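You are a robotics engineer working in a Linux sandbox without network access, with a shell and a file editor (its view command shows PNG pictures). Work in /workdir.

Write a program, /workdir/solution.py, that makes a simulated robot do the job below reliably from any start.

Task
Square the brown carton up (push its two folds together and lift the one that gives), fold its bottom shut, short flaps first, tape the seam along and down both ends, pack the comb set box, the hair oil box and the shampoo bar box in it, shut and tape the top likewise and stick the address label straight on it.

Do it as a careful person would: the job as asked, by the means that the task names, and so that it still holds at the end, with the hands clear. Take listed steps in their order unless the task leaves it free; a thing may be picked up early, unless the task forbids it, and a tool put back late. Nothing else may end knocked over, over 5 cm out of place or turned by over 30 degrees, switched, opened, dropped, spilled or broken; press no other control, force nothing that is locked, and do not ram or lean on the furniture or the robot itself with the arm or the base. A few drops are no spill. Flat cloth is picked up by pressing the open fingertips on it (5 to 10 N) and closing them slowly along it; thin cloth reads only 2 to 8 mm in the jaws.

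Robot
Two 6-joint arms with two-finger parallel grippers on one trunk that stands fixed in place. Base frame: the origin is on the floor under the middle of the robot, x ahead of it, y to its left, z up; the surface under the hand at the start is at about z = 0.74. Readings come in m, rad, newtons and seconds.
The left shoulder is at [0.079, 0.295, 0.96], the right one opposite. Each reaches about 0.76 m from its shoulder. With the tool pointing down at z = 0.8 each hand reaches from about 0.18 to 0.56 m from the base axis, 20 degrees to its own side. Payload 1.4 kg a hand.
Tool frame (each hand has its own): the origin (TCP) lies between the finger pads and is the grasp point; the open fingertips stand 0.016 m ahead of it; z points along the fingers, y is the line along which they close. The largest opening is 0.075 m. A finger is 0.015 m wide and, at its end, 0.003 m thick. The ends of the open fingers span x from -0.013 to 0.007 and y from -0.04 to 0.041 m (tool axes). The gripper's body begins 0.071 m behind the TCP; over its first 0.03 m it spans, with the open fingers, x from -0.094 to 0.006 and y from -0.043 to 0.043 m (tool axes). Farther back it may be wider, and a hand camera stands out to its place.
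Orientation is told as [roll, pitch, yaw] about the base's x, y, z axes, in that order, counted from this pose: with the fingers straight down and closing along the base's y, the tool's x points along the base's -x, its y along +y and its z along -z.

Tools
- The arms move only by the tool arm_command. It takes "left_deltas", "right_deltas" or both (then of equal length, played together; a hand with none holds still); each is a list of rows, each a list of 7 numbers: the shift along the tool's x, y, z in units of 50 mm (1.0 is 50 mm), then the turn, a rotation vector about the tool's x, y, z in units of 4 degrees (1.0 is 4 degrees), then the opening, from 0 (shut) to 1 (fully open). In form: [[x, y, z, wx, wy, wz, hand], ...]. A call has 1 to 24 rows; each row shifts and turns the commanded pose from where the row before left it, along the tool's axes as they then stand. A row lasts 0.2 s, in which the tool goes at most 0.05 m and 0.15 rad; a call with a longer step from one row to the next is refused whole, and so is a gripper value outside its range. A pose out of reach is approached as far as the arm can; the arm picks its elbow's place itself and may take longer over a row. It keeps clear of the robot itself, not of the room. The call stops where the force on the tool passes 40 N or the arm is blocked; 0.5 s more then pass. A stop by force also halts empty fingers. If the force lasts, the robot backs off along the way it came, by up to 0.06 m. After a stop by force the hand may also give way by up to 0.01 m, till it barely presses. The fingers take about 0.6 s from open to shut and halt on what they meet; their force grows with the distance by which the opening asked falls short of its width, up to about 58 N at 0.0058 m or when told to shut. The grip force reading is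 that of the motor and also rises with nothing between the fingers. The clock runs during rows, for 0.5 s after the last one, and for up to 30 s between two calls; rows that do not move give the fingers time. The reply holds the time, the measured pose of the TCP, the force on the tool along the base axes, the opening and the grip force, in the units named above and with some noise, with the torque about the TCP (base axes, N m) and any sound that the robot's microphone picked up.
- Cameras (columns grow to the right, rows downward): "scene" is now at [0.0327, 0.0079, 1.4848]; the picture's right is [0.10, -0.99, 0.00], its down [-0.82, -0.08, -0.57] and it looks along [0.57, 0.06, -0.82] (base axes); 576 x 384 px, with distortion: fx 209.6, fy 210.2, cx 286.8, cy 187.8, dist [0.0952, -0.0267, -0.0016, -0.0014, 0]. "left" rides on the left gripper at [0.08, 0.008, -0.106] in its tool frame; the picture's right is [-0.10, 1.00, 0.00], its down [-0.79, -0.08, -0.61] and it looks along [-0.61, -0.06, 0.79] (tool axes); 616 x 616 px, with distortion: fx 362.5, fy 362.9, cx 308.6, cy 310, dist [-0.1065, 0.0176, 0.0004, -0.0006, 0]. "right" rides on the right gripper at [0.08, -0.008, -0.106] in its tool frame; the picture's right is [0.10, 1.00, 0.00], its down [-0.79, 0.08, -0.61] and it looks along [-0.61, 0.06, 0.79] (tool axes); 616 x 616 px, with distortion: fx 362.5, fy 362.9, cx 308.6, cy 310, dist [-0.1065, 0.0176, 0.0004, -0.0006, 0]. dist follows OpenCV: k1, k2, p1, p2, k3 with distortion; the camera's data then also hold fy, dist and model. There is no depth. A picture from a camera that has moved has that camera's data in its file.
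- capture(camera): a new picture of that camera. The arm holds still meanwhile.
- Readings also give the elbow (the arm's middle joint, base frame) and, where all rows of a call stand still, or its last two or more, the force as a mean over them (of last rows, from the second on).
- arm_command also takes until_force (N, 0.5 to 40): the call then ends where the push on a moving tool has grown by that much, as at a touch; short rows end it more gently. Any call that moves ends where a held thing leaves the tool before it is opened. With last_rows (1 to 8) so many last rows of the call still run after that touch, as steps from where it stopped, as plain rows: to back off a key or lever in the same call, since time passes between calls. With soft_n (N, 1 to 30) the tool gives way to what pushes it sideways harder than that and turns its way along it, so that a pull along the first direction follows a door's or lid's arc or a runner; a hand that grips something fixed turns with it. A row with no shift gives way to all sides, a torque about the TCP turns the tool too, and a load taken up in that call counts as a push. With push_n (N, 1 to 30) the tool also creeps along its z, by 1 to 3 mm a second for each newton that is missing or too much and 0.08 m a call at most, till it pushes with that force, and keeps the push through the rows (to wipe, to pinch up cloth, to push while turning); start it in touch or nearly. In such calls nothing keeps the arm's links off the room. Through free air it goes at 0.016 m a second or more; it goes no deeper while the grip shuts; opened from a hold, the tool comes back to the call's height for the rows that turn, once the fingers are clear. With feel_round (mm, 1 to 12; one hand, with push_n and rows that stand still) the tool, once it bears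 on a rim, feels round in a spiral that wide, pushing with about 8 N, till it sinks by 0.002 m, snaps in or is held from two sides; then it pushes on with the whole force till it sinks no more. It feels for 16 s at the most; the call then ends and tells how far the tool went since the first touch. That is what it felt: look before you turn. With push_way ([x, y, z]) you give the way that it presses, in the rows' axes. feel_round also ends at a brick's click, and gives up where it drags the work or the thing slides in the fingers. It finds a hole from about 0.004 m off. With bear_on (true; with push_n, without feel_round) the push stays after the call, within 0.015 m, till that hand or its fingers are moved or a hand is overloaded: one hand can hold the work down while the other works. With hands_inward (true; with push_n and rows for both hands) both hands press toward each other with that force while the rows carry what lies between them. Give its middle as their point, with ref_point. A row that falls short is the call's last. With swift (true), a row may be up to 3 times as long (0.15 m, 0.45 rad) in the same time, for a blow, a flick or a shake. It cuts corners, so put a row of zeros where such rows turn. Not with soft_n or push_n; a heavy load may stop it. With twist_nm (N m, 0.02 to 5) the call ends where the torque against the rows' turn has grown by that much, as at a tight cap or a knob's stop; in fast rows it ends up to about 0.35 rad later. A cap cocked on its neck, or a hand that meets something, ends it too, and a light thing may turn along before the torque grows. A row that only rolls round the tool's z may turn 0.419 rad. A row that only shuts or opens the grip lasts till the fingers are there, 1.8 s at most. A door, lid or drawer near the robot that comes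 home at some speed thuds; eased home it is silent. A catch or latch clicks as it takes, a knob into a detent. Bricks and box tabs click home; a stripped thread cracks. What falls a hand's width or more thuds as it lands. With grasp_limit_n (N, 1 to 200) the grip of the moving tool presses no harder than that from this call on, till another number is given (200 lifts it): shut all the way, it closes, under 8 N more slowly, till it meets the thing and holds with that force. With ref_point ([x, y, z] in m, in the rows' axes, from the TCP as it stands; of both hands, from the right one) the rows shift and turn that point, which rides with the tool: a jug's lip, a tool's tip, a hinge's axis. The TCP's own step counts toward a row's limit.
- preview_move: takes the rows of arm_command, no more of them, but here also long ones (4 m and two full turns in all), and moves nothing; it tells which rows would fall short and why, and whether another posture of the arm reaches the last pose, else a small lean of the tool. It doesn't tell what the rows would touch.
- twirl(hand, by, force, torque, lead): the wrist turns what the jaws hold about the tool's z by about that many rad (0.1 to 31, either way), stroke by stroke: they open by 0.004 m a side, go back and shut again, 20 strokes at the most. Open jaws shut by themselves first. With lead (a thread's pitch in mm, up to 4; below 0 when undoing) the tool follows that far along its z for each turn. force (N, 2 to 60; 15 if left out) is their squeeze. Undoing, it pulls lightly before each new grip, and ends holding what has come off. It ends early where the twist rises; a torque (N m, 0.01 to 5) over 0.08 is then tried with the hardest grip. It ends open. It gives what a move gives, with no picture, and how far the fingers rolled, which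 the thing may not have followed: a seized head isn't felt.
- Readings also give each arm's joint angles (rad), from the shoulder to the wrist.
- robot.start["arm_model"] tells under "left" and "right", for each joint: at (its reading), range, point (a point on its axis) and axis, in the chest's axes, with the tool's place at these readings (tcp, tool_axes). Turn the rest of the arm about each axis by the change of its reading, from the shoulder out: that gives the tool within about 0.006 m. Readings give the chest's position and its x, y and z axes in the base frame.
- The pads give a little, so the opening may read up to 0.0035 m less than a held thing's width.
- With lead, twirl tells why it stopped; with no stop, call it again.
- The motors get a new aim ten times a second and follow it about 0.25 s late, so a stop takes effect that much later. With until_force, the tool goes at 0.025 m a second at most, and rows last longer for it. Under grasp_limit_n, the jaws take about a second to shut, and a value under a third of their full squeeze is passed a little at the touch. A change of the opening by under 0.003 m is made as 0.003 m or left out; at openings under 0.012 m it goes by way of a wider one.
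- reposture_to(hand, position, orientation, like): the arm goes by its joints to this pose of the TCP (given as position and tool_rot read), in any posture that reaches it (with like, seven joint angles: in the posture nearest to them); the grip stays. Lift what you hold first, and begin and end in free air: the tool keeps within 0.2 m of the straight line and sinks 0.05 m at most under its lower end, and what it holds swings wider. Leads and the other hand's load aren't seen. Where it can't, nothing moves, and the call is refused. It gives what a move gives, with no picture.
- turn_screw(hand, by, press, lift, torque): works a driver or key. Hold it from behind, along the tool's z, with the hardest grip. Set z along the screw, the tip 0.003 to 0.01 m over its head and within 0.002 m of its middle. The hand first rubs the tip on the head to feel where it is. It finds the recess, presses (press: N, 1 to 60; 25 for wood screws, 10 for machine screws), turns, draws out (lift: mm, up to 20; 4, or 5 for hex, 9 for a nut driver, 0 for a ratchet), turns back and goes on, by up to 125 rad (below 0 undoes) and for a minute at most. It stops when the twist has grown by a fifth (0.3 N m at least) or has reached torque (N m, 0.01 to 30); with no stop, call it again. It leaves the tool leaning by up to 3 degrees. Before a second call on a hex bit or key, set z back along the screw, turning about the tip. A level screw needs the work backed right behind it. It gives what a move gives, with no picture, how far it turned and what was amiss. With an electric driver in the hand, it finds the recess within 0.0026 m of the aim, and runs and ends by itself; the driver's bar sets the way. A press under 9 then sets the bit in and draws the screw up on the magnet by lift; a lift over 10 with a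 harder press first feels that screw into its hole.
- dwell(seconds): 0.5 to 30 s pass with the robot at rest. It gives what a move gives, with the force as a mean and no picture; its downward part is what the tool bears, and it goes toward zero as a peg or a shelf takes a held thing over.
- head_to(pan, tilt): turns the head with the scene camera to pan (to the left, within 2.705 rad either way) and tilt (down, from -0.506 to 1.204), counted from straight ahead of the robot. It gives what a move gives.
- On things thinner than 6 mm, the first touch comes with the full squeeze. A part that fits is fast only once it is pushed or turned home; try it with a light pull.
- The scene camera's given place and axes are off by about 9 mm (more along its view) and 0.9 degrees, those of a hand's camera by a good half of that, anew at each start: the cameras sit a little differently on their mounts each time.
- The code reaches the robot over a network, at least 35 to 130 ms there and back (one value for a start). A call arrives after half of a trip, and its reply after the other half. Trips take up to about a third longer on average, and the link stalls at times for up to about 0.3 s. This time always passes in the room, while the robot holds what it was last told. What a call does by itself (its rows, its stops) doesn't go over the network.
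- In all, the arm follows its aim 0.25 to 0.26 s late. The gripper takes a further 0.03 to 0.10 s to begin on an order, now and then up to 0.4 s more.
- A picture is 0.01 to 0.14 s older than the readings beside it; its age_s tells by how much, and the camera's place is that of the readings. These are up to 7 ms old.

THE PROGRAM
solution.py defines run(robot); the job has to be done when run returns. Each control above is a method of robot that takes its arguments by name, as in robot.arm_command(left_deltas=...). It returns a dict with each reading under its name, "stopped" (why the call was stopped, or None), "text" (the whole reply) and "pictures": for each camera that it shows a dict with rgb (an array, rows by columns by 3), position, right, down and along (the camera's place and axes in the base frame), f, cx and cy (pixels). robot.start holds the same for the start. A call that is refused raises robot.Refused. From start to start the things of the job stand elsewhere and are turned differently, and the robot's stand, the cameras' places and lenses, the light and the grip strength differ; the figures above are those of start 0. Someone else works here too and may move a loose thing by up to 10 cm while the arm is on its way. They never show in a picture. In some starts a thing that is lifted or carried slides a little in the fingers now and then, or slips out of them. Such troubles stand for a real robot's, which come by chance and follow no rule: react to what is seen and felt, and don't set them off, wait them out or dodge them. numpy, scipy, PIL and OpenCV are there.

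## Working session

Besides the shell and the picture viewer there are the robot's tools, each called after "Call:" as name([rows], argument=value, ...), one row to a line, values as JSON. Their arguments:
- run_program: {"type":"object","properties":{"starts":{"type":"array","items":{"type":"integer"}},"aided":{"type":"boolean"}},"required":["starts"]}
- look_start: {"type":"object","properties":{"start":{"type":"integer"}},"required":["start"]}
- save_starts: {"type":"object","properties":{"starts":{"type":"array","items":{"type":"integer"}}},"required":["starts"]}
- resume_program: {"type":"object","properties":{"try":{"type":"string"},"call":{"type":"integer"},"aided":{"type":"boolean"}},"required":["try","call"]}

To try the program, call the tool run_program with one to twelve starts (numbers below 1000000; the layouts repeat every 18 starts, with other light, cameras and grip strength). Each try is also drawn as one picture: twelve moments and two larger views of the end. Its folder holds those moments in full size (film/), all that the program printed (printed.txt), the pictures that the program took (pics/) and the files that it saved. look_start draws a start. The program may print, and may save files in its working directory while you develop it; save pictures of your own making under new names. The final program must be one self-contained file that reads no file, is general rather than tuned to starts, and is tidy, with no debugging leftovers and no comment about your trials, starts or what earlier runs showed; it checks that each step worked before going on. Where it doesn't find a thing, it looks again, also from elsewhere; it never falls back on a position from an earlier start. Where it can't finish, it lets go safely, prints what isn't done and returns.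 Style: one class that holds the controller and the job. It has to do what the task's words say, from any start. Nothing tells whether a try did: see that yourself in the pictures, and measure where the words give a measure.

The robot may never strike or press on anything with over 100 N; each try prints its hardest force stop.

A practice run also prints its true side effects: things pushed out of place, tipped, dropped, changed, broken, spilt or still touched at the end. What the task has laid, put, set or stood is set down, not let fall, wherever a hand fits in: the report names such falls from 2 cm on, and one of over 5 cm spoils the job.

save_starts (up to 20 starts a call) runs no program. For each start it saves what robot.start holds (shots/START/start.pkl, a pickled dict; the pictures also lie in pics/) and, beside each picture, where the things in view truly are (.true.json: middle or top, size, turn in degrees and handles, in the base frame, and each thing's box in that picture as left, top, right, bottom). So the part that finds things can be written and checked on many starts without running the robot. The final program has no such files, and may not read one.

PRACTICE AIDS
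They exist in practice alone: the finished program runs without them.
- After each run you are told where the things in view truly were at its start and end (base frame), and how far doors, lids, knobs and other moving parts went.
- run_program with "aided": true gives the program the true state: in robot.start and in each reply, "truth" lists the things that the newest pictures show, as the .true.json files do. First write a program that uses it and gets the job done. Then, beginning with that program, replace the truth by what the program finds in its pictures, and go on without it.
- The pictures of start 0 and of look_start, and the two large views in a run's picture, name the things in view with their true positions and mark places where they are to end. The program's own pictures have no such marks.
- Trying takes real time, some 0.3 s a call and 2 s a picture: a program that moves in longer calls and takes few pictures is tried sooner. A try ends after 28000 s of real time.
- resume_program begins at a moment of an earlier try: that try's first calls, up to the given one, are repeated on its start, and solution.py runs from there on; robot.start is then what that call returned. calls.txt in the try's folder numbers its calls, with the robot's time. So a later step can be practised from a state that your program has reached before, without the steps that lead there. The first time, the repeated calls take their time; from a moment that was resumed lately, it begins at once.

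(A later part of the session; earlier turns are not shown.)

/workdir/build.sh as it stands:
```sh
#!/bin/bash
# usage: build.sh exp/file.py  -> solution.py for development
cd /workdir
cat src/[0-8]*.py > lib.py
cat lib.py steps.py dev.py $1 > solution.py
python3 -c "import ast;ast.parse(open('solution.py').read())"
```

```bash
cd /workdir && ls && ls exp src tmp runs | head -200
```

```text
b.sh
build.sh
dev.py
exp
lib.py
p.sh
pics
runs
shots
solution.py
src
start0
steps.py
tmp
v.sh
exp:
e1.py
e2.py
e3.py
e4.py
e5.py
e6.py
e7.py
e7b.py
e8.py
e9.py
f1.py
f2.py
f3.py
g1.py
g2.py
g3.py
p1.py
p2.py
s1.py
s2.py
s3.py
t1.py
t2.py

runs:
002_start0
003_start0
004_start0
005_start0
006_start0
007_start0
007_start1
007_start2
008_start0
009_start0
010_start0
011_start0
012_start0
013_start0
014_start0
015_start0
016_start0
017_start0
018_start0
019_start0
020_start0
021_start0
022_start0
023_start0
024_start0
025_start0
026_start0
027_start0
028_start0
029_start0
030_start0
031_start0
032_start0
033_start0
034_start0
035_start0
036_start0
037_start0
038_start0
039_start0
040_start0
041_start0
042_start0
043_start0
044_start0
045_start0
046_start0
047_start0
048_start0

src:
00_head.py
10_motion.py
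20_calib.py

tmp:
a.png
ba.py
ba_007_start0.pkl
ba_007_start1.pkl
ba_007_start2.pkl
cal1.py
cal2.py
cal_0.pkl
col.py
col0.py
col2.py
col3.py
err_0.pkl
fake.py
fit.py
fit2.py
fit3.py
gun.py
j1.py
kp.py
lay.py
lg.py
m.png
m0.png
m1.png
mont.py
n.py
o1.py
off.py
ov.py
r1.py
r2.py
r3.py
show.py
vis.py
w.py
z.py
```

```bash
cd /workdir && cat src/00_head.py src/10_motion.py
```

```text
"""Square up, fold, tape, pack and label a brown carton with two arms."""
import itertools

import numpy as np
import cv2
from scipy.sparse import coo_matrix
from scipy.sparse.csgraph import connected_components
from scipy.spatial.transform import Rotation

HANDS = ("left", "right")
SIDE = {"left": 1.0, "right": -1.0}
TOOL_DOWN = np.diag([-1.0, 1.0, -1.0])
X, Y, Z = np.eye(3)
JOINT_LOW = np.array([-2.583, -1.536, 0.035, -1.536, 0.035, -2.059])
JOINT_HIGH = np.array([3.019, 2.059, 3.054, 1.536, 3.107, 2.059])
FULL_OPENING = 0.075
TIP = np.array([-0.002, 0.0, 0.016])
JOINT_FLEX = np.array([0, 0.0012, 0, 0.0075, 0.016, 0.016])
JOINT_STIFFNESS = np.array([80.0, 80.0, 80.0, 10.0, 10.0, 10.0])
JOINT_FRICTION = np.array([0.004, 0.010, 0.010, 0.007, 0.007, 0.006])

# Balls (x, y, z, radius) that fill the arm: a finger, from its pad; the hand, in the tool's frame; the wrist motor.
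FINGER_BALLS = np.array([(-.002, .003, .011, .005), (-.008, .007, -.008, .008), (-.030, .007, -.016, .007),
                         (-.008, .012, -.032, .012), (-.055, .012, -.038, .011), (-.008, .017, -.058, .016),
                         (-.045, .017, -.060, .018), (-.084, .019, -.062, .017)])
HAND_BALLS = np.array([(-.070, 0, -.100, .030), (-.020, 0, -.100, .030), (-.044, 0, -.125, .036),
                       (-.044, 0, -.170, .034), (.035, 0, -.122, .012), (.083, 0, -.118, .021)])
WRIST_BALLS = np.array([(.040, -.005, .030), (.075, -.010, .028), (.050, .045, .032)])
TRUNK = ((-.07, 0, .43), (.46, .86, .866))


def unit(v):
    v = np.asarray(v, float)
    return v / np.linalg.norm(v)


def rot(axis, degrees):
    return Rotation.from_rotvec(unit(axis) * np.radians(degrees)).as_matrix()


def pose(position=(0, 0, 0), rotation=np.eye(3)):
    frame = np.eye(4)
    frame[:3, :3] = rotation
    frame[:3, 3] = position
    return frame


def inverse(frame):
    return pose(-frame[:3, :3].T @ frame[:3, 3], frame[:3, :3].T)


def apply(frame, points):
    return np.asarray(points, float) @ frame[:3, :3].T + frame[:3, 3]


def shifted(frame, shift):
    return pose(frame[:3, 3] + np.asarray(shift, float), frame[:3, :3])


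def turn_between(a, b):
    """Rotation vector, in the axes of frame a, that turns it into frame b."""
    return Rotation.from_matrix(a[:3, :3].T @ b[:3, :3]).as_rotvec()


def blend(a, b, t):
    turn = Rotation.from_rotvec(turn_between(a, b) * t).as_matrix()
    return pose(a[:3, 3] + t * (b[:3, 3] - a[:3, 3]), a[:3, :3] @ turn)


def tool_axes(fingers, camera_side):
    """Tool rotation with z along `fingers` and x (the camera's side) towards `camera_side`."""
    z = unit(fingers)
    x = unit(np.asarray(camera_side, float) - z * np.dot(z, camera_side))
    return np.column_stack([x, np.cross(z, x), z])


def down(yaw=0.0, lean=0.0):
    """Fingers down, turned by yaw, their tips leaning away from the camera's side by lean (degrees)."""
    return rot(Z, yaw) @ rot(Y, -lean) @ TOOL_DOWN


def tip_at(point, rotation):
    """Tool pose that puts the fingertips at a point."""
    return pose(np.asarray(point, float) - rotation @ TIP, rotation)


def box_distance(points, frame, size):
    """Distance of points from a box around a frame's origin (negative inside)."""
    beyond = np.abs(apply(inverse(frame), points)) - np.asarray(size) / 2
    return np.linalg.norm(np.maximum(beyond, 0), axis=-1) + np.minimum(beyond.max(axis=-1), 0)


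def newton_step(residuals, x, nudge=1e-4):
    """One Gauss-Newton step towards the least squares of a function."""
    here = residuals(x)
    slopes = np.column_stack([(residuals(x + nudge * e) - here) / nudge for e in np.eye(len(x))])
    return -np.linalg.solve(slopes.T @ slopes, slopes.T @ here)


class Failed(Exception):
    """A step of the job could not be done."""


class CartonPacker:
    def __init__(self, robot):
        self.robot = robot
        self.state = robot.start
        self.chest = np.array(self.state["chest position"], float)
        self.command = {h: self.reading(h) for h in HANDS}
        self.aim = dict(self.command)
        self.opening = {h: self.width(h) for h in HANDS}
        self.push = {h: np.zeros(3) for h in HANDS}
        self.errors = {"left": np.zeros(15), "right": np.zeros(15), "scene": np.zeros(6)}
        self.mount = {h: inverse(self.command[h]) @ self.given_frame(self.state["pictures"][h]) for h in HANDS}
        self.drag = {h: np.zeros(6) for h in HANDS}
        self.working_point = {h: TIP for h in HANDS}
        self.load = {h: (0.0, TIP) for h in HANDS}

    # ------------------------------------------------------------------ kinematics

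    def reading(self, hand):
        turn = Rotation.from_euler("xyz", self.state[hand + "_tool_rot"]).as_matrix()
        return pose(self.state[hand + "_position"], turn @ TOOL_DOWN)

    def force(self, hand):
        return np.array(self.state[hand + "_contact_force"], float)

    def width(self, hand):
        return self.state[hand + "_gripper_width"]

    def links(self, hand, q):
        """Tool pose for joint angles, with a point and the axis of every joint."""
        side = SIDE[hand]
        offsets = ((0.06, 0.3 * side, 0), (0.02, 0, 0), (0, 0, 0.264), (-0.06, 0, 0.245), (0, 0, -0.074), (0, 0, 0))
        local_axes = (-side * Z, Y, Y, Y, side * X, side * Z)
        point, turn, points, axes = self.chest, np.eye(3), [], []
        for offset, axis, angle in zip(offsets, local_axes, q - (0, 0, 0, np.pi, np.pi / 2, 0)):
            point = point + turn @ offset
            points.append(point)
            axes.append(turn @ axis)
            turn = turn @ cv2.Rodrigues(axis * angle)[0]
        turn = turn @ TOOL_DOWN
        return pose(point + turn @ (0.044, 0, 0.1663), turn), np.array(points), np.array(axes)

    def joints_for(self, hand, frame):
        """Joint angles for a tool pose and their least distance from a limit (negative: out of reach)."""
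        side = SIDE[hand]
        wrist = apply(frame, (-0.044, 0, -0.1663)) - self.chest - (0.06, 0.3 * side, 0)
        azimuth = np.arctan2(wrist[1], wrist[0])
        c, s = np.cos(azimuth), np.sin(azimuth)
        m = np.array([[c, s, 0], [-s, c, 0], [0, 0, 1]]) @ frame[:3, :3] @ TOOL_DOWN
        pitch = np.pi + np.arctan2(m[0, 2], m[2, 2])
        if pitch > 1.7 * np.pi:
            pitch -= 2 * np.pi
        sway = -np.arcsin(np.clip(m[1, 2], -1, 1))
        roll = np.arctan2(m[1, 0], m[1, 1])
        out = np.hypot(wrist[0], wrist[1]) - 0.02 - 0.074 * np.sin(pitch)
        up = wrist[2] - 0.074 * np.cos(pitch)
        upper, fore = 0.264, np.hypot(0.245, 0.06)
        cosine = (out ** 2 + up ** 2 - upper ** 2 - fore ** 2) / (2 * upper * fore)
        bend = np.arccos(np.clip(cosine, -1, 1))
        shoulder = np.arctan2(out, up) - np.arctan2(fore * np.sin(bend), upper + fore * np.cos(bend))
        elbow = bend + np.arctan2(0.06, 0.245)
        q = np.array([-side * azimuth, shoulder, elbow, pitch - shoulder - elbow, np.pi / 2 + side * sway, side * roll])
        margin = min(np.min(q - JOINT_LOW), np.min(JOINT_HIGH - q), 4 * (0.985 - cosine))
        return q, margin

    def torques(self, hand, q, *loads):
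        """Joint torques from forces, each given with its point of attack in the tool's frame."""
        frame, points, axes = self.links(hand, q)
        return np.sum(axes * sum(np.cross(apply(frame, at) - points, force) for force, at in loads), axis=1)

    def sag(self, hand, q):
        """How far the weight of the hand and its load bends each joint beyond its reading."""
        weight, centre = self.load[hand]
        return JOINT_FLEX * self.torques(hand, q, (-11.0 * Z, (-0.04, 0, -0.13)), (-weight * Z, centre))

    def true_pose(self, hand, q, errors=None):
        errors = self.errors[hand] if errors is None else errors
        return shifted(self.links(hand, q + errors[:6] + self.sag(hand, q))[0], errors[6:9])

    def motor_angles(self, hand, frame):
        """Joint readings at which the tool truly has this pose."""
        q = self.joints_for(hand, shifted(frame, -self.errors[hand][6:9]))[0]
        return q - self.errors[hand][:6] - self.sag(hand, q)

    def tool(self, hand):
        return self.true_pose(hand, self.joints_for(hand, self.reading(hand))[0])

    def reach(self, hand, frames):
        """The least margin to the joints' limits over these tool poses."""
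        worst = np.inf
        for frame in frames:
            q, margin = self.joints_for(hand, shifted(frame, -self.errors[hand][6:9]))
            q = q - self.errors[hand][:6]
            worst = min(worst, margin, np.min(q - JOINT_LOW), np.min(JOINT_HIGH - q))
        return worst

    def balls(self, hand, frame, opening):
        """Centres and radii of balls that fill an arm, from the fingertips to the upper arm."""
        q = self.joints_for(hand, frame)[0]
        _, points, axes = self.links(hand, q)
        finger = FINGER_BALLS + (0, opening / 2, 0, 0)
        on_tool = np.vstack([finger, finger * (1, -1, 1, 1), HAND_BALLS])
        shoulder, elbow, fore, wrist = points[1:5]
        motor = wrist + np.outer(WRIST_BALLS[:, 0], SIDE[hand] * axes[4]) + np.outer(WRIST_BALLS[:, 1], unit(fore - wrist))
        arm = np.vstack([np.linspace(fore, elbow, 6), np.linspace(elbow, shoulder, 6)[1:4]])
        radii = np.r_[on_tool[:, 3], WRIST_BALLS[:, 2], .042, .032, .03, .032, .04, .045, .04, .04, .04]
        return np.vstack([apply(frame, on_tool[:, :3]), motor, arm]), radii

    def body_gap(self, hand, centres, radii):
        """Clearance of an arm's balls from the trunk, the head's column and the arm's own foot."""
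        centres, radii = centres[:26], radii[:26]
        column = np.hypot(centres[:, 0] + 0.04, centres[:, 1]) - 0.025
        from_foot = centres - (0.06, 0.3 * SIDE[hand], 0.965)
        foot = np.linalg.norm(np.c_[from_foot[:, :2], np.maximum(from_foot[:, 2], 0)], axis=1) - 0.055
        return np.min(np.minimum.reduce([box_distance(centres, pose(TRUNK[0]), TRUNK[1]), column, foot]) - radii)

    @staticmethod
    def gap_between(one, other):
        return np.min(np.linalg.norm(one[0][:, None] - other[0], axis=2) - one[1][:, None] - other[1])

    # ------------------------------------------------------------------ motion

    def call(self, name, **arguments):
        reply = getattr(self.robot, name)(**arguments)
        if "time_s" in reply:
            self.state = reply
        return reply

    def move(self, left=None, right=None, speed=1.0, **options):
        """Lead the hands through waypoints.

        A waypoint is a tool pose, an opening (m), a force for the fingertips to exert (N), or a tuple of these.
        """
        paths = {h: p if isinstance(p, list) else [p] for h, p in zip(HANDS, (left, right)) if p is not None}
        rows = {h: [] for h in paths}
        at = {h: (self.opening[h], self.push[h], self.aim[h]) for h in paths}
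        for i in range(max(map(len, paths.values()))):
            goals, count = {h: list(at[h]) for h in paths}, 1
            for h, path in paths.items():
                entry = path[min(i, len(path) - 1)]
                for part in entry if isinstance(entry, tuple) else (entry,):
                    goals[h][np.ndim(part)] = part
                size = max(np.linalg.norm(goals[h][2][:3, 3] - at[h][2][:3, 3]) / 0.035,
                           np.linalg.norm(turn_between(at[h][2], goals[h][2])) / 0.11)
                size += np.linalg.norm(goals[h][1] - at[h][1]) / 6
                count = max(count, int(np.ceil(size / speed - 1e-6)))
            for h in paths:
                for t in np.arange(1, count + 1) / count:
                    rows[h].append((goals[h][0], at[h][1] + t * (goals[h][1] - at[h][1]), blend(at[h][2], goals[h][2], t)))
            at = goals
        return self.play(rows, **options)

    def play(self, rows, **options):
        """Send rows of (opening, force, pose); returns why the motion was stopped, or None."""
        for first in range(0, len(next(iter(rows.values()))), 24):
            deltas = {}
            for h, listed in rows.items():
                deltas[h + "_deltas"] = []
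                before = self.motor_angles(h, self.aim[h])
                for self.opening[h], self.push[h], self.aim[h] in listed[first:first + 24]:
                    q = self.motor_angles(h, self.aim[h])
                    self.drag[h] = np.clip(self.drag[h] + 2 * (q - before), -JOINT_FRICTION, JOINT_FRICTION)
                    deltas[h + "_deltas"].append(self.row(h, q))
                    before = q
            reply = self.call("arm_command", **deltas, **options)
            stopped = reply["stopped"] or ("out of reach" if "out of reach" in reply["text"] else None)
            if stopped:
                for h in rows:
                    self.command[h], self.aim[h] = self.reading(h), self.tool(h)
                    self.drag[h], self.push[h] = np.zeros(6), np.zeros(3)
                return stopped
        return None

    def row(self, hand, q):
        """The row that commands these joint readings, with allowance for friction and for the force to exert."""
        weight, centre = self.load[hand]
        torques = self.torques(hand, q, (self.push[hand], self.working_point[hand]), (weight * Z, centre))
        q = q + self.drag[hand] + torques / JOINT_STIFFNESS
        frame = self.links(hand, np.clip(q, JOINT_LOW + 0.002, JOINT_HIGH - 0.002))[0]
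        shift = apply(inverse(self.command[hand]), frame[:3, 3])
        turn = turn_between(self.command[hand], frame)
        part = 1 / max(1.0, np.linalg.norm(shift) / 0.049, np.linalg.norm(turn) / 0.148)
        self.command[hand] = blend(self.command[hand], frame, part)
        opening = np.clip(self.opening[hand] / FULL_OPENING, 0, 1)
        return [float(v) for v in (*(part * shift / 0.05), *(part * np.degrees(turn) / 4), opening)]

    def miss(self, hand):
        """Where the working point is, counted from where it is meant to be."""
        return apply(self.tool(hand), self.working_point[hand]) - apply(self.aim[hand], self.working_point[hand])

    def settle(self, *hands, tolerance=0.0012):
        """In free air, take up what the joints' friction has left of the last motion."""
        for _ in range(4):
            off = [h for h in hands if np.linalg.norm(self.miss(h)) > tolerance]
            if not off:
                return
            deltas = {}
            for h in off:
                wanted = self.motor_angles(h, self.aim[h])
                lag = wanted - self.joints_for(h, self.reading(h))[0]
                self.drag[h] = np.clip(self.drag[h] + lag, -JOINT_FRICTION - 0.03, JOINT_FRICTION + 0.03)
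                deltas[h + "_deltas"] = [self.row(h, wanted)]
            self.call("arm_command", **deltas)
```

```bash
cd /workdir && cat dev.py steps.py exp/t2.py b.sh
```

```text
# development wrapper: logging, resume state
import pickle, time, os, sys
np.set_printoptions(precision=4, suppress=True, linewidth=200)
class Dev(CartonPacker):
    verbose=True
    def __init__(s, robot):
        s.n=0; s.log=[]
        if 'RESUME' in globals():
            s.robot=robot; s.state=robot.start
            run_,name=RESUME.split(); s.restore(f'/workdir/runs/{run_}/mark_{name}.pkl')
            if type(robot).__name__=='Fake': robot.st=dict(s.state)
        else: super().__init__(robot)
    def call(s,name,**k):
        t=time.time()
        r=super().call(name,**k); s.n+=1
        s.log.append((s.n,name,k,{a:b for a,b in r.items() if a not in('pictures',)},{h:s.aim[h].copy() for h in HANDS}))
        for l in r['text'].split('\n'):
            if l.startswith('heard'): print(f'   #{s.n}',l)
        if 'truth' in r and r['truth']: s.truth={x['name']:x for x in r['truth']}
        if s.verbose and name=='arm_command':
            for h in HANDS:
                if h+'_deltas' in k:
                    T=s.tool(h)
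                    print(f"#{s.n} {h[0]} t={r['time_s']} aim",s.aim[h][:3,3].round(3),'err',((T[:3,3]-s.aim[h][:3,3])*1000).round(1),np.degrees(T[:3,:3]@turn_between(s.aim[h],T)).round(1),'F',r[h+'_contact_force'],'w',r[h+'_gripper_width'],r[h+'_grasp_force'],(r['stopped'] or '')[:75])
            for l in r['text'].split('\n'):
                if not any(l.startswith(p) for p in('time_s','left_','right_','chest','head pan','left joints allow','right joints allow','stopped in','stops so far')): print('   TEXT',l)
        return r
    def play(s,rows,**o):
        for h,l in rows.items():
            m=[s.joints_for(h,f)[1] for _,_,f in l]
            if min(m)<0:
                i=int(np.argmin(m)); print('!!! UNREACHABLE',h,'row',i,'of',len(m),round(min(m),3),l[i][2][:3,3],s.joints_for(h,l[i][2])[0].round(2))
                if getattr(s,'strict',True): raise Failed('unreachable')
        if type(s.robot).__name__=='Fake':
            worst={}
            for i in range(len(next(iter(rows.values())))):
                B={h:s.balls(h,*((rows[h][i][2],rows[h][i][0]) if h in rows else (s.aim[h],s.opening[h]))) for h in HANDS}
                g={'arms':(s.gap_between(B['left'],B['right'])-.012,0)}
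                for h in rows:
                    g[h+' body']=(s.body_gap(h,*B[h])-.012,0)
                    for n,(F,size) in getattr(s,'obstacles',{}).items():
                        d=box_distance(B[h][0],F,size)-B[h][1]
                        if n=='table': d[[0,8]]=1
                        g[h+' '+n]=(d.min(),int(d.argmin()))
                for k,v in g.items():
                    if v[0]<worst.get(k,(0,))[0]: worst[k]=(round(float(v[0]),3),v[1],i)
            if worst:
                import traceback
                print('!!! TIGHT exp line',[f.lineno-EXP0 for f in traceback.extract_stack() if f.name=='experiment'],worst)
        r=super().play(rows,**o)
        if r: print(f'#{s.n} STOPPED',r[:100],[l[:170] for l in s.state['text'].split('\n') if 'out of reach' in l])
        return r
    def cap(s,c):
        r=s.call('capture',camera=c); return r['pictures'][c]
    def tell(s,*names,cam='scene'):
        if cam: s.cap(cam)
        out=[]
        for n,t in getattr(s,'truth',{}).items():
            if 'now' in t: out.append(f"{''.join(w[0] for w in n.split()[2:4])}={t['now']:.1f}")
            elif n=='brown carton' or any(k in n for k in names): out.append(f"{n} {t.get('centre')} yaw {t.get('yaw')} tilt {t.get('tilt')}")
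        print(f'   #{s.n} TRUTH',' '.join(sorted(out)))
    def mark(s,name):
        d={k:v for k,v in s.__dict__.items() if k not in('robot','log','verbose')}; d['state']={k:v for k,v in s.state.items() if k!='pictures'}
        pickle.dump(d,open(f'mark_{name}.pkl','wb')); print(f'=== MARK {name} at call {s.n}')
    def restore(s,path):
        s.working_point={h:TIP for h in HANDS}; s.load={h:(0.,TIP) for h in HANDS}
        s.__dict__.update(pickle.load(open(path,'rb')))
    def done(s):
        pickle.dump(s.log,open('log.pkl','wb'))
def run(robot):
    c=Dev(robot)
    try: experiment(c)
    finally: c.done()
def begin(c,n=0):
    c.errors=pickle.load(open(f'/workdir/tmp/err_{n}.pkl','rb'))
    for h in HANDS: c.aim[h]=c.tool(h)
def finger(point,R,y=0.0):
    return pose(np.asarray(point,float)-R@(TIP+(0,y,0)),R)
def angles(c,cam='scene',allof=False):
    if cam: c.cap(cam)
    t=c.truth; w=[v['now'] if 'back' not in n else 180-v['now'] for n,v in t.items() if n.endswith('wall')]
    s=' '.join(sorted(f"{''.join(w[0] for w in n.split()[2:4])}={v['now']:.0f}" for n,v in t.items() if n.endswith('flap') and (allof or abs(v['now'])>.5)))
    b=t.get('brown carton',{})
    return f"W={w[0] if w else -1:.1f} {s} C={b.get('centre')} {b.get('yaw')}/{b.get('tilt')}"
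ROLLER=np.array([.142,-.053,.029])
def gun_pose(point,travel,up,phi):
    """gun frame with the roller's centre at point, on a surface with this outward normal"""
    n=-unit(up); t=unit(travel); z=np.cross(t,n)
    R=np.column_stack([n,-t,z])@rot(Z,-phi)
    return pose(np.asarray(point,float)-R@ROLLER,R)
def route(c,h,goal,n=None):
    a=c.motor_angles(h,c.aim[h]);b=c.motor_angles(h,goal)
    n=n or max(2,int(np.abs(a-b).max()/.1)+1)
    return [c.true_pose(h,a+(b-a)*t) for t in np.arange(1,n)/n]+[goal]

def felt(c,h):
    """force that the working point exerts, from the springs' deflection"""
    q=c.joints_for(h,c.reading(h))[0];qc=c.joints_for(h,c.command[h])[0]
    tau=(qc-q)*JOINT_STIFFNESS-c.torques(h,q,(c.load[h][0]*Z,c.load[h][1]))
    J=np.column_stack([c.torques(h,q,(e,c.working_point[h])) for e in np.eye(3)]);w=1/(JOINT_FRICTION*JOINT_STIFFNESS)
    f=np.linalg.lstsq(J*w[:,None],tau*w,rcond=None)[0]
    return f.round(1),(tau-J@f).round(2)
def front(c):
    """frame C of the lying carton from the truth"""
    c.cap('scene');b=c.truth['brown carton'];return pose((*b['centre'][:2],.74),rot(Z,b['yaw']+90))
def both(f): return {h:f(SIDE[h]) for h in HANDS}

def obstacles(c,n=0):
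    import glob,json
    T={t['name']:t for f in glob.glob(f'/workdir/shots/{n}/pics/*.true.json') for t in json.load(open(f))['things']}
    T.setdefault('red tape gun',dict(centre=[.483,-.404,.77],yaw=2))
    def fr(k): return pose(T[k]['centre'],rot(Z,T[k]['yaw']))
    c.obstacles={k.split()[0]:(fr(k),T[k]['size']) for k in('comb set box','hair oil box','shampoo bar box','label feeder')}
    G=fr('red tape gun');G[2,3]=.74
    c.obstacles.update(roll=(G@pose((.038,.008,.027)),(.1,.1,.054)),head=(G@pose((.12,-.04,.027)),(.07,.05,.054)),handle=(G@pose((-.09,-.018,.023)),(.125,.021,.046)),table=(pose((0,0,.64)),(4,4,.2)),wall=(pose((0,.57,1)),(4,.2,2)))
    b=T['brown carton'];c.obstacles['leaflet']=(pose((*b['centre'][:2],.74),rot(Z,b['yaw']+90))@pose((.35,-.19,.12)),(.12,.4,.24))
def stand(c,cam='scene'):
    """centre frame (on the table, y along the seam) of the standing carton, from the truth"""
    c.cap(cam);t=c.truth;b=t['brown carton'];W=[v['now'] if 'back' not in n else 180-v['now'] for n,v in t.items() if n.endswith('wall')][0]
    yaw=(b['yaw']+180)%180-90
    F=pose((*b['centre'][:2],.74),rot(Z,yaw));m=[v for n,v in t.items() if n.split()[2:3] in(['left'],['right'],['back'])][0]['centre']
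    return F@pose((np.sign(apply(inverse(F),m)[0])*.0865,0,0))
def fake(c): return type(c.robot).__name__=='Fake'
def park(c,*hands):
    c.move(**{h:route(c,h,pose((.27,.33*SIDE[h],1.03),down(0,15))) for h in hands})
import inspect
EXP0=inspect.currentframe().f_lineno

def grip(c,h,width,limit=200):
    c.opening[h]=width
    return c.call('arm_command',**{h+'_deltas':[[0,0,0,0,0,0,width/FULL_OPENING]]},grasp_limit_n=limit)
def brief(c,tag,hands=HANDS): print(tag,*[f"{h[0]} {(c.miss(h)*1e3).round(0)} {felt(c,h)[0]}" for h in hands])
def rep(c,tag,hands=HANDS): print(tag,angles(c),*[f"{h[0]} {(c.miss(h)*1e3).round(0)} {felt(c,h)[0]}" for h in hands])
def flip_up(c,C,S):
    h='right'
    def hand(P,t,e,back=0.):
        H=apply(pose((0,0,0),rot(Y,t)),(-.185,0,.1715))
        return P@pose(H,rot(Y,e))@pose((-.062-back,0,0),rot(Y,-90)@down(90,0)@rot(Y,-30))
    P=C@pose((.135,0,0));Q=S@pose((-.0865,0,0))
    c.move(right=[(f,.075) for f in route(c,h,shifted(hand(P,0,16,.06),(0,0,.06)))])
    c.move(right=hand(P,0,16,.05));c.settle(h)
    c.move(right=hand(P,0,16),speed=.5);c.settle(h)
    grip(c,h,0.,30);rep(c,'shut',[h])
    c.move(right=[shifted(hand(P,16,16),(0,0,.0)),shifted(hand(P,30,30),(0,0,.02)),shifted(hand(Q,50,50),(0,0,.02)),shifted(hand(Q,70,70),(0,0,.015))],speed=.6);rep(c,'carried',[h])
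    c.move(right=(hand(Q,70,70),-2*Z),speed=.4);rep(c,'70',[h])
    c.move(right=[hand(Q,80,72),hand(Q,90,74)],speed=.4);rep(c,'90',[h])
    c.move(right=0*Z);grip(c,h,.05);c.move(right=[hand(Q,90,68,.015),shifted(hand(Q,90,55,.02),(0,0,.05)),shifted(hand(Q,90,50,.02),(0,0,.08))])
    park(c,h);rep(c,'free',[])
def short_flaps(c,S,H):
    def short(s,a,r=.065,off=.005,f=0.):
        return S@tip_at(np.array([0,s*.122,H-.003])+rot(X,s*a)@(0,s*off,r),rot(Y,-np.interp(a,[0,90],[22,12]))@down(-90*s,np.interp(a,[90,156],[35,16]))),S[:3,:3]@rot(X,s*a)@(0,-s*f,0)
    c.move(**{h:[(f,0.) for f in route(c,h,short(SIDE[h],0,.11,.04)[0])] for h in HANDS})
    c.move(**both(lambda s:short(s,0,.065,.02)));c.settle(*HANDS)
    c.move(**both(lambda s:[short(s,a,f=4.*(a>0)) for a in [*range(0,151,15),156]]),speed=.6);c.call('dwell',seconds=8);rep(c,'150')
    c.move(**both(lambda s:[short(s,a) for a in(135,120,105,90,70,50)]+[short(s,0,.11,.03)]));rep(c,'free',[])
def long_flap(c,S,H,s):
    h='left'
    def pinch(a,back=0.):
        return S@pose((-s*.0865,0,H),rot(Y,s*a))@pose((0,.106,.064),rot(X,-76)@down(-90,0))@pose((0,0,-back))
    c.move(left=[(f,.05) for f in route(c,h,pinch(0,.05))]);c.settle(h)
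    c.move(left=pinch(0),speed=.6);c.settle(h)
    c.move(left=.015);grip(c,h,0.,30);c.move(left=-3.5*Z);rep(c,'pinched',[h])
    c.move(left=[pinch(a) for a in(15,30,45)],speed=.6);rep(c,'45',[h])
    c.move(left=[pinch(a) for a in(60,80)],speed=.6);c.call('dwell',seconds=5);rep(c,'80',[h])
    c.move(left=[pinch(60),(pinch(46),0*Z)]);grip(c,h,.03)
    c.move(left=pinch(46,.06));rep(c,'free',[])
COM=np.array([.03,-.005,.027])
def take_gun(c,G,g):
    h='right';T=G@g
    c.move(right=[(f,.055) for f in route(c,h,shifted(T,(0,0,.09)))]);c.move(right=shifted(T,(0,0,.045)));c.settle(h)
    c.move(right=T,speed=.5);c.settle(h);c.move(right=.03);grip(c,h,0.,200)
    c.load[h]=(4.2,apply(inverse(g),COM));c.working_point[h]=apply(inverse(g),ROLLER)
    c.move(right=shifted(T,(0,0,.025)),speed=.4)
def lay_gun(c,G,g):
    h='right';T=G@g
    c.move(right=shifted(T,(0,0,.025)),speed=.7);c.settle(h,tolerance=.003);c.move(right=shifted(T,(0,0,.002)),speed=.3)
    c.load[h]=(0.,TIP);c.working_point[h]=TIP;c.move(right=T,speed=.3);grip(c,h,.05);c.move(right=shifted(T,(0,0,.09)))
def gun_truth(c):
    c.cap('scene');t=c.truth.get('red tape gun')
    if t is None: c.cap('right');t=c.truth.get('red tape gun')
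    print('gun',t['centre'],t['yaw'],t['tilt']);return pose((*t['centre'][:2],.74),rot(Z,t['yaw']))
def seam_pose(S,y,z,al,x=0.):
    R=np.column_stack([-Z,-Y,np.cross(Y,-Z)])@rot(Z,98-al)
    return S@pose(np.array([x,y,z])-R@ROLLER,R)
RESUME='047_start0 held'
def experiment(c):
    c.verbose=False;obstacles(c)
    for k in('roll','head','handle'): del c.obstacles[k]
    S=pose((.436,-.0585,.74),rot(Z,11));H=.1865;g=c.g;A=S[:3,:3]
    def gun(y,z,al,fy=0,fz=0): return seam_pose(S,y,z,al)@g,A@(0,fy,fz)
    al=105
    c.move(right=gun(-.15,H-.065,al));c.settle('right')
    c.move(right=gun(-.136,H-.065,al),speed=.2);brief(c,'at')
    for f in(1,2,3,4):
        c.move(right=gun(-.136,H-.065,al,f),speed=.2);brief(c,f)
    rep(c,'pressed')
    for z in(.05,.035,.02,.005):
        c.move(right=gun(-.136,H-z,al,3.5),speed=.2);brief(c,z)
    rep(c,'edge')
    c.move(right=[gun(-.131,H+.015,100,1,0),gun(-.115,H+.02,95,0,0)],speed=.3);rep(c,'over')
    c.move(right=gun(-.115,H+.014,90,0,-4),speed=.3);brief(c,'down')
    c.move(right=gun(-.02,H+.014,72,1,-5),speed=.3);rep(c,'mid')
    c.mark('mid')
    c.move(left=[(shifted(c.aim['left'],(0,0,.03)),0*Z),shifted(c.aim['left'],(0,.1,.08))]);c.move(left=route(c,'left',pose((.36,.3,1.33),down(0,75))))
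    c.move(right=gun(.11,H+.014,45,1,-5),speed=.3);rep(c,'end',['right'])
    c.mark('end')
    c.move(right=[gun(.125,H+.012,42,0,-2),gun(.137,H+.003,40,0,0)],speed=.3);rep(c,'corner',['right'])
    c.move(right=gun(.137,H-.03,35,-1,0),speed=.3);rep(c,'down',['right'])
    c.move(right=gun(.137,H-.06,35,-1,0),speed=.3);rep(c,'down',['right'])
    c.mark('down');c.cap('left')
#!/bin/bash
# build + dry run
cd /workdir; ./build.sh $1 && OMP_NUM_THREADS=1 python3 tmp/fake.py ${2:-0} 2>&1 | grep -E "!!!|Error|line " | cut -c1-200 | head -${3:-12}; echo built
```

Call:
resume_program(try="047_start0", call=183, aided=true)

```text
start 0: the program ran to its end; ended at 297 s after 31 calls; force stops 0; side effects: post gun is still touched; picture: runs/049_start0/film.png
truly, at the start (base frame, m): brown carton middle [0.486, -0.035, 0.742], turned -89.0 degrees; comb set box middle [0.358, 0.193, 0.753], turned -91.0 degrees; brown carton inside top [0.441, -0.036, 0.828], turned -89.0 degrees; hair oil box middle [0.429, 0.188, 0.76], turned -95.0 degrees; shampoo bar box middle [0.516, 0.18, 0.756], turned -90.0 degrees; address label middle [0.606, 0.202, 0.815], turned -81.0 degrees; brown carton left bottom flap middle [0.395, -0.002, 0.749], turned to 0.0 degrees (shut 90.0, open 0.0); brown carton front bottom flap middle [0.392, -0.037, 0.742], turned to 0.0 degrees (shut 90.0, open 0.0); brown carton back bottom flap middle [0.396, -0.207, 0.752], turned to 0.0 degrees (shut 90.0, open 0.0); brown carton left wall middle [0.485, 0.0, 0.749], turned to 2.0 degrees (shut 90.0, open 0.0); brown carton back wall middle [0.489, -0.205, 0.752], turned to 178.0 degrees (shut 90.0, open 0.0); label feeder middle [0.632, 0.206, 0.777], turned -81.0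 degrees; brown carton left top flap middle [0.575, 0.002, 0.749], turned to 0.0 degrees (shut 90.0, open 0.0); brown carton front top flap middle [0.58, -0.033, 0.742], turned to 0.0 degrees (shut 90.0, open 0.0); brown carton back top flap middle [0.583, -0.203, 0.752], turned to 0.0 degrees (shut 90.0, open 0.0)
truly, at the end (base frame, m): brown carton middle [0.351, -0.078, 0.876], turned -79.0 degrees; comb set box middle [0.358, 0.193, 0.753], turned -91.0 degrees; brown carton inside top [0.437, -0.061, 0.921], turned -79.0 degrees; hair oil box middle [0.429, 0.188, 0.76], turned -95.0 degrees; shampoo bar box middle [0.516, 0.18, 0.756], turned -90.0 degrees; address label middle [0.606, 0.202, 0.815], turned -81.0 degrees; red tape gun middle [0.386, 0.173, 0.984], turned -80.0 degrees; brown carton left wall middle [0.413, 0.056, 0.876], turned to 87.9 degrees (shut 90.0, open 0.0); brown carton left bottom flap middle [0.42, 0.013, 0.917], turned to 97.8 degrees (shut 90.0, open 0.0); brown carton front bottom flap middle [0.394, -0.069, 0.927], turned to 90.4 degrees (shut 90.0, open 0.0); brown carton back bottom flap middle [0.48, -0.058, 0.927], turned to 90.1 degrees (shut 90.0, open 0.0); label feeder middle [0.632, 0.206, 0.777], turned -81.0 degrees; brown carton front top flap middle [0.352, -0.078, 0.783], turned to 0.5 degrees (shut 90.0, open 0.0); brown carton right bottom flap middle [0.454, -0.141, 0.916], turned to 99.5 degrees (shut 90.0, open 0.0)
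truly, parts that move: brown carton left bottom flap turns from 90 (shut) to 0 (open) degrees: 0 at the start, 0 to 97.8 on the way, 97.8 at the end; brown carton front bottom flap turns from 90 (shut) to 0 (open) degrees: 0 at the start, 0 to 90.5 on the way, 90.4 at the end; brown carton back bottom flap turns from 90 (shut) to 0 (open) degrees: 0 at the start, 0 to 90.1 on the way, 90.1 at the end; brown carton left wall turns from 90 (shut) to 0 (open) degrees: 2 at the start, 2 to 87.9 on the way, 87.9 at the end; brown carton back wall turns from 90 (shut) to 0 (open) degrees: 178 at the start, 92.1 to 178 on the way, 92.1 at the end; brown carton left top flap turns from 90 (shut) to 0 (open) degrees: 0 at the start, 0 to 1.1 on the way, 1.1 at the end; brown carton front top flap turns from 90 (shut) to 0 (open) degrees: 0 at the start, 0 to 0.5 on the way, 0.5 at the end; brown carton back top flap turns from 90 (shut) to 0 (open) degrees: 0 at the start, 0 to 0 on the way, 0 at the end
at l [-1. -2. -0.] [  0.4  -0.7 -15. ] r [ 1. -0. -0.] [-1.2 -0.4  1.2]
1 l [-1. -2. -0.] [  0.4  -0.7 -15. ] r [ 0.  1. -0.] [-2.2  0.2  2.3]
2 l [-1. -2. -0.] [  0.4  -0.7 -15. ] r [-0.  2.  0.] [-2.4  1.1  2.3]
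3 l [-1. -1. -0.] [  0.5  -0.8 -15.1] r [-0.  2.  0.] [-1.8  2.3  1.4]
4 l [-1. -2. -0.] [  0.5  -0.8 -15. ] r [-0.  3.  1.] [-2.3  3.1  1.8]
pressed W=87.8 bb=89 fb=90 lb=98 lt=1 rb=100 C=[0.351, -0.075, 0.876] -79.0/90 l [-1. -2. -0.] [  0.5  -0.8 -15. ] r [-0.  3.  1.] [-2.3  3.1  1.8]
0.05 l [-1. -2. -0.] [  0.4  -0.8 -15. ] r [-3.  2. -2.] [-3.3  2.   3.4]
0.035 l [-1. -2. -0.] [  0.4  -0.8 -15. ] r [-2.  3. -2.] [-3.2  2.1  3.3]
0.02 l [-1. -2. -0.] [  0.4  -0.8 -15. ] r [-2.  2. -2.] [-3.5  2.   3.6]
0.005 l [-1. -2. -0.] [  0.5  -0.8 -15.2] r [-2.  3. -3.] [-4.1  1.7  4.2]
edge W=87.7 bb=89 fb=90 lb=98 lt=1 rb=100 C=[0.351, -0.074, 0.877] -79.0/90 l [-1. -2. -0.] [  0.5  -0.8 -15.2] r [-2.  3. -3.] [-4.1  1.7  4.2]
over W=87.9 bb=90 fb=90 lb=98 lt=1 rb=100 C=[0.351, -0.075, 0.876] -79.0/90 l [-2. -2. -0.] [  0.5  -0.8 -15.1] r [-0.  1.  1.] [-0.5 -0.2  0.2]
   #201 heard: rip
down l [-3. -2. -1.] [  0.7  -0.8 -15.2] r [-4.  1. -4.] [ 3.2  0.4 -6.9]
   #202 heard: rip, rip, rip
mid W=87.9 bb=90 fb=90 lb=98 lt=1 C=[0.351, -0.075, 0.876] -79.0/90 l [-3. -2. -1.] [  0.8  -0.9 -15.3] r [-1. 10. -4.] [ 0.   0.4 -3.7]
=== MARK mid at call 203
   #206 heard: rip, rip, rip
end W=87.9 bb=90 fb=90 lb=98 lt=1 rb=100 C=[0.351, -0.075, 0.876] -79.0/90 r [ 1. 15. -7.] [-0.6  0.3 -3.9]
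=== MARK end at call 207
corner W=87.9 bb=90 fb=90 lb=98 lt=1 rb=100 C=[0.351, -0.076, 0.876] -79.0/90 r [-0.  1.  4.] [-0.3  0.1  0.1]
down W=87.9 bb=90 fb=90 lb=98 lt=1 rb=100 C=[0.351, -0.076, 0.876] -79.0/90 r [-1. -5.  7.] [-0.3  0.5  0.2]
down W=87.9 bb=90 fb=90 lb=98 lt=1 rb=100 C=[0.351, -0.078, 0.876] -79.0/90 r [-2. -7.  7.] [-0.2  0.5  0.2]
=== MARK down at call 213
```

```bash
cd /workdir && cat tmp/n.py; ls runs/049_start0/pics | tail -12; python3 tmp/n.py 3 600
```

```text
# montage of the pictures that the last (resumed) run took itself: n.py cols width first_call [skip...]
import sys,glob,os,pickle
from PIL import Image,ImageDraw
d=os.environ.get('RUN') or sorted(glob.glob('/workdir/runs/*'))[-1]
L=pickle.load(open(d+'/log.pkl','rb'));n=sum(l[1]=='capture' for l in L)
fs=sorted(glob.glob(d+'/pics/*.png'))[-n:]
cols,w=int(sys.argv[1]),int(sys.argv[2])
if len(sys.argv)>3: fs=[fs[int(i)] for i in sys.argv[3:]]
W=Image.new('RGB',(w*cols,w*((len(fs)+cols-1)//cols)))
for i,f in enumerate(fs):
    im=Image.open(f).convert('RGB');im=im.crop((170,60,430,320)) if 'scene' in f else im.rotate(180)
    im=im.resize((w,w),Image.LANCZOS).point(lambda v:min(255,int(v*1.3)));ImageDraw.Draw(im).text((2,2),f.split('/')[-1],fill='yellow');W.paste(im,(i%cols*w,i//cols*w))
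W.save('/workdir/tmp/m.png')
247_scene.json
247_scene.png
251_scene.json
251_scene.png
253_scene.json
253_scene.png
255_scene.json
255_scene.png
257_scene.json
257_scene.png
258_left.json
258_left.png
```

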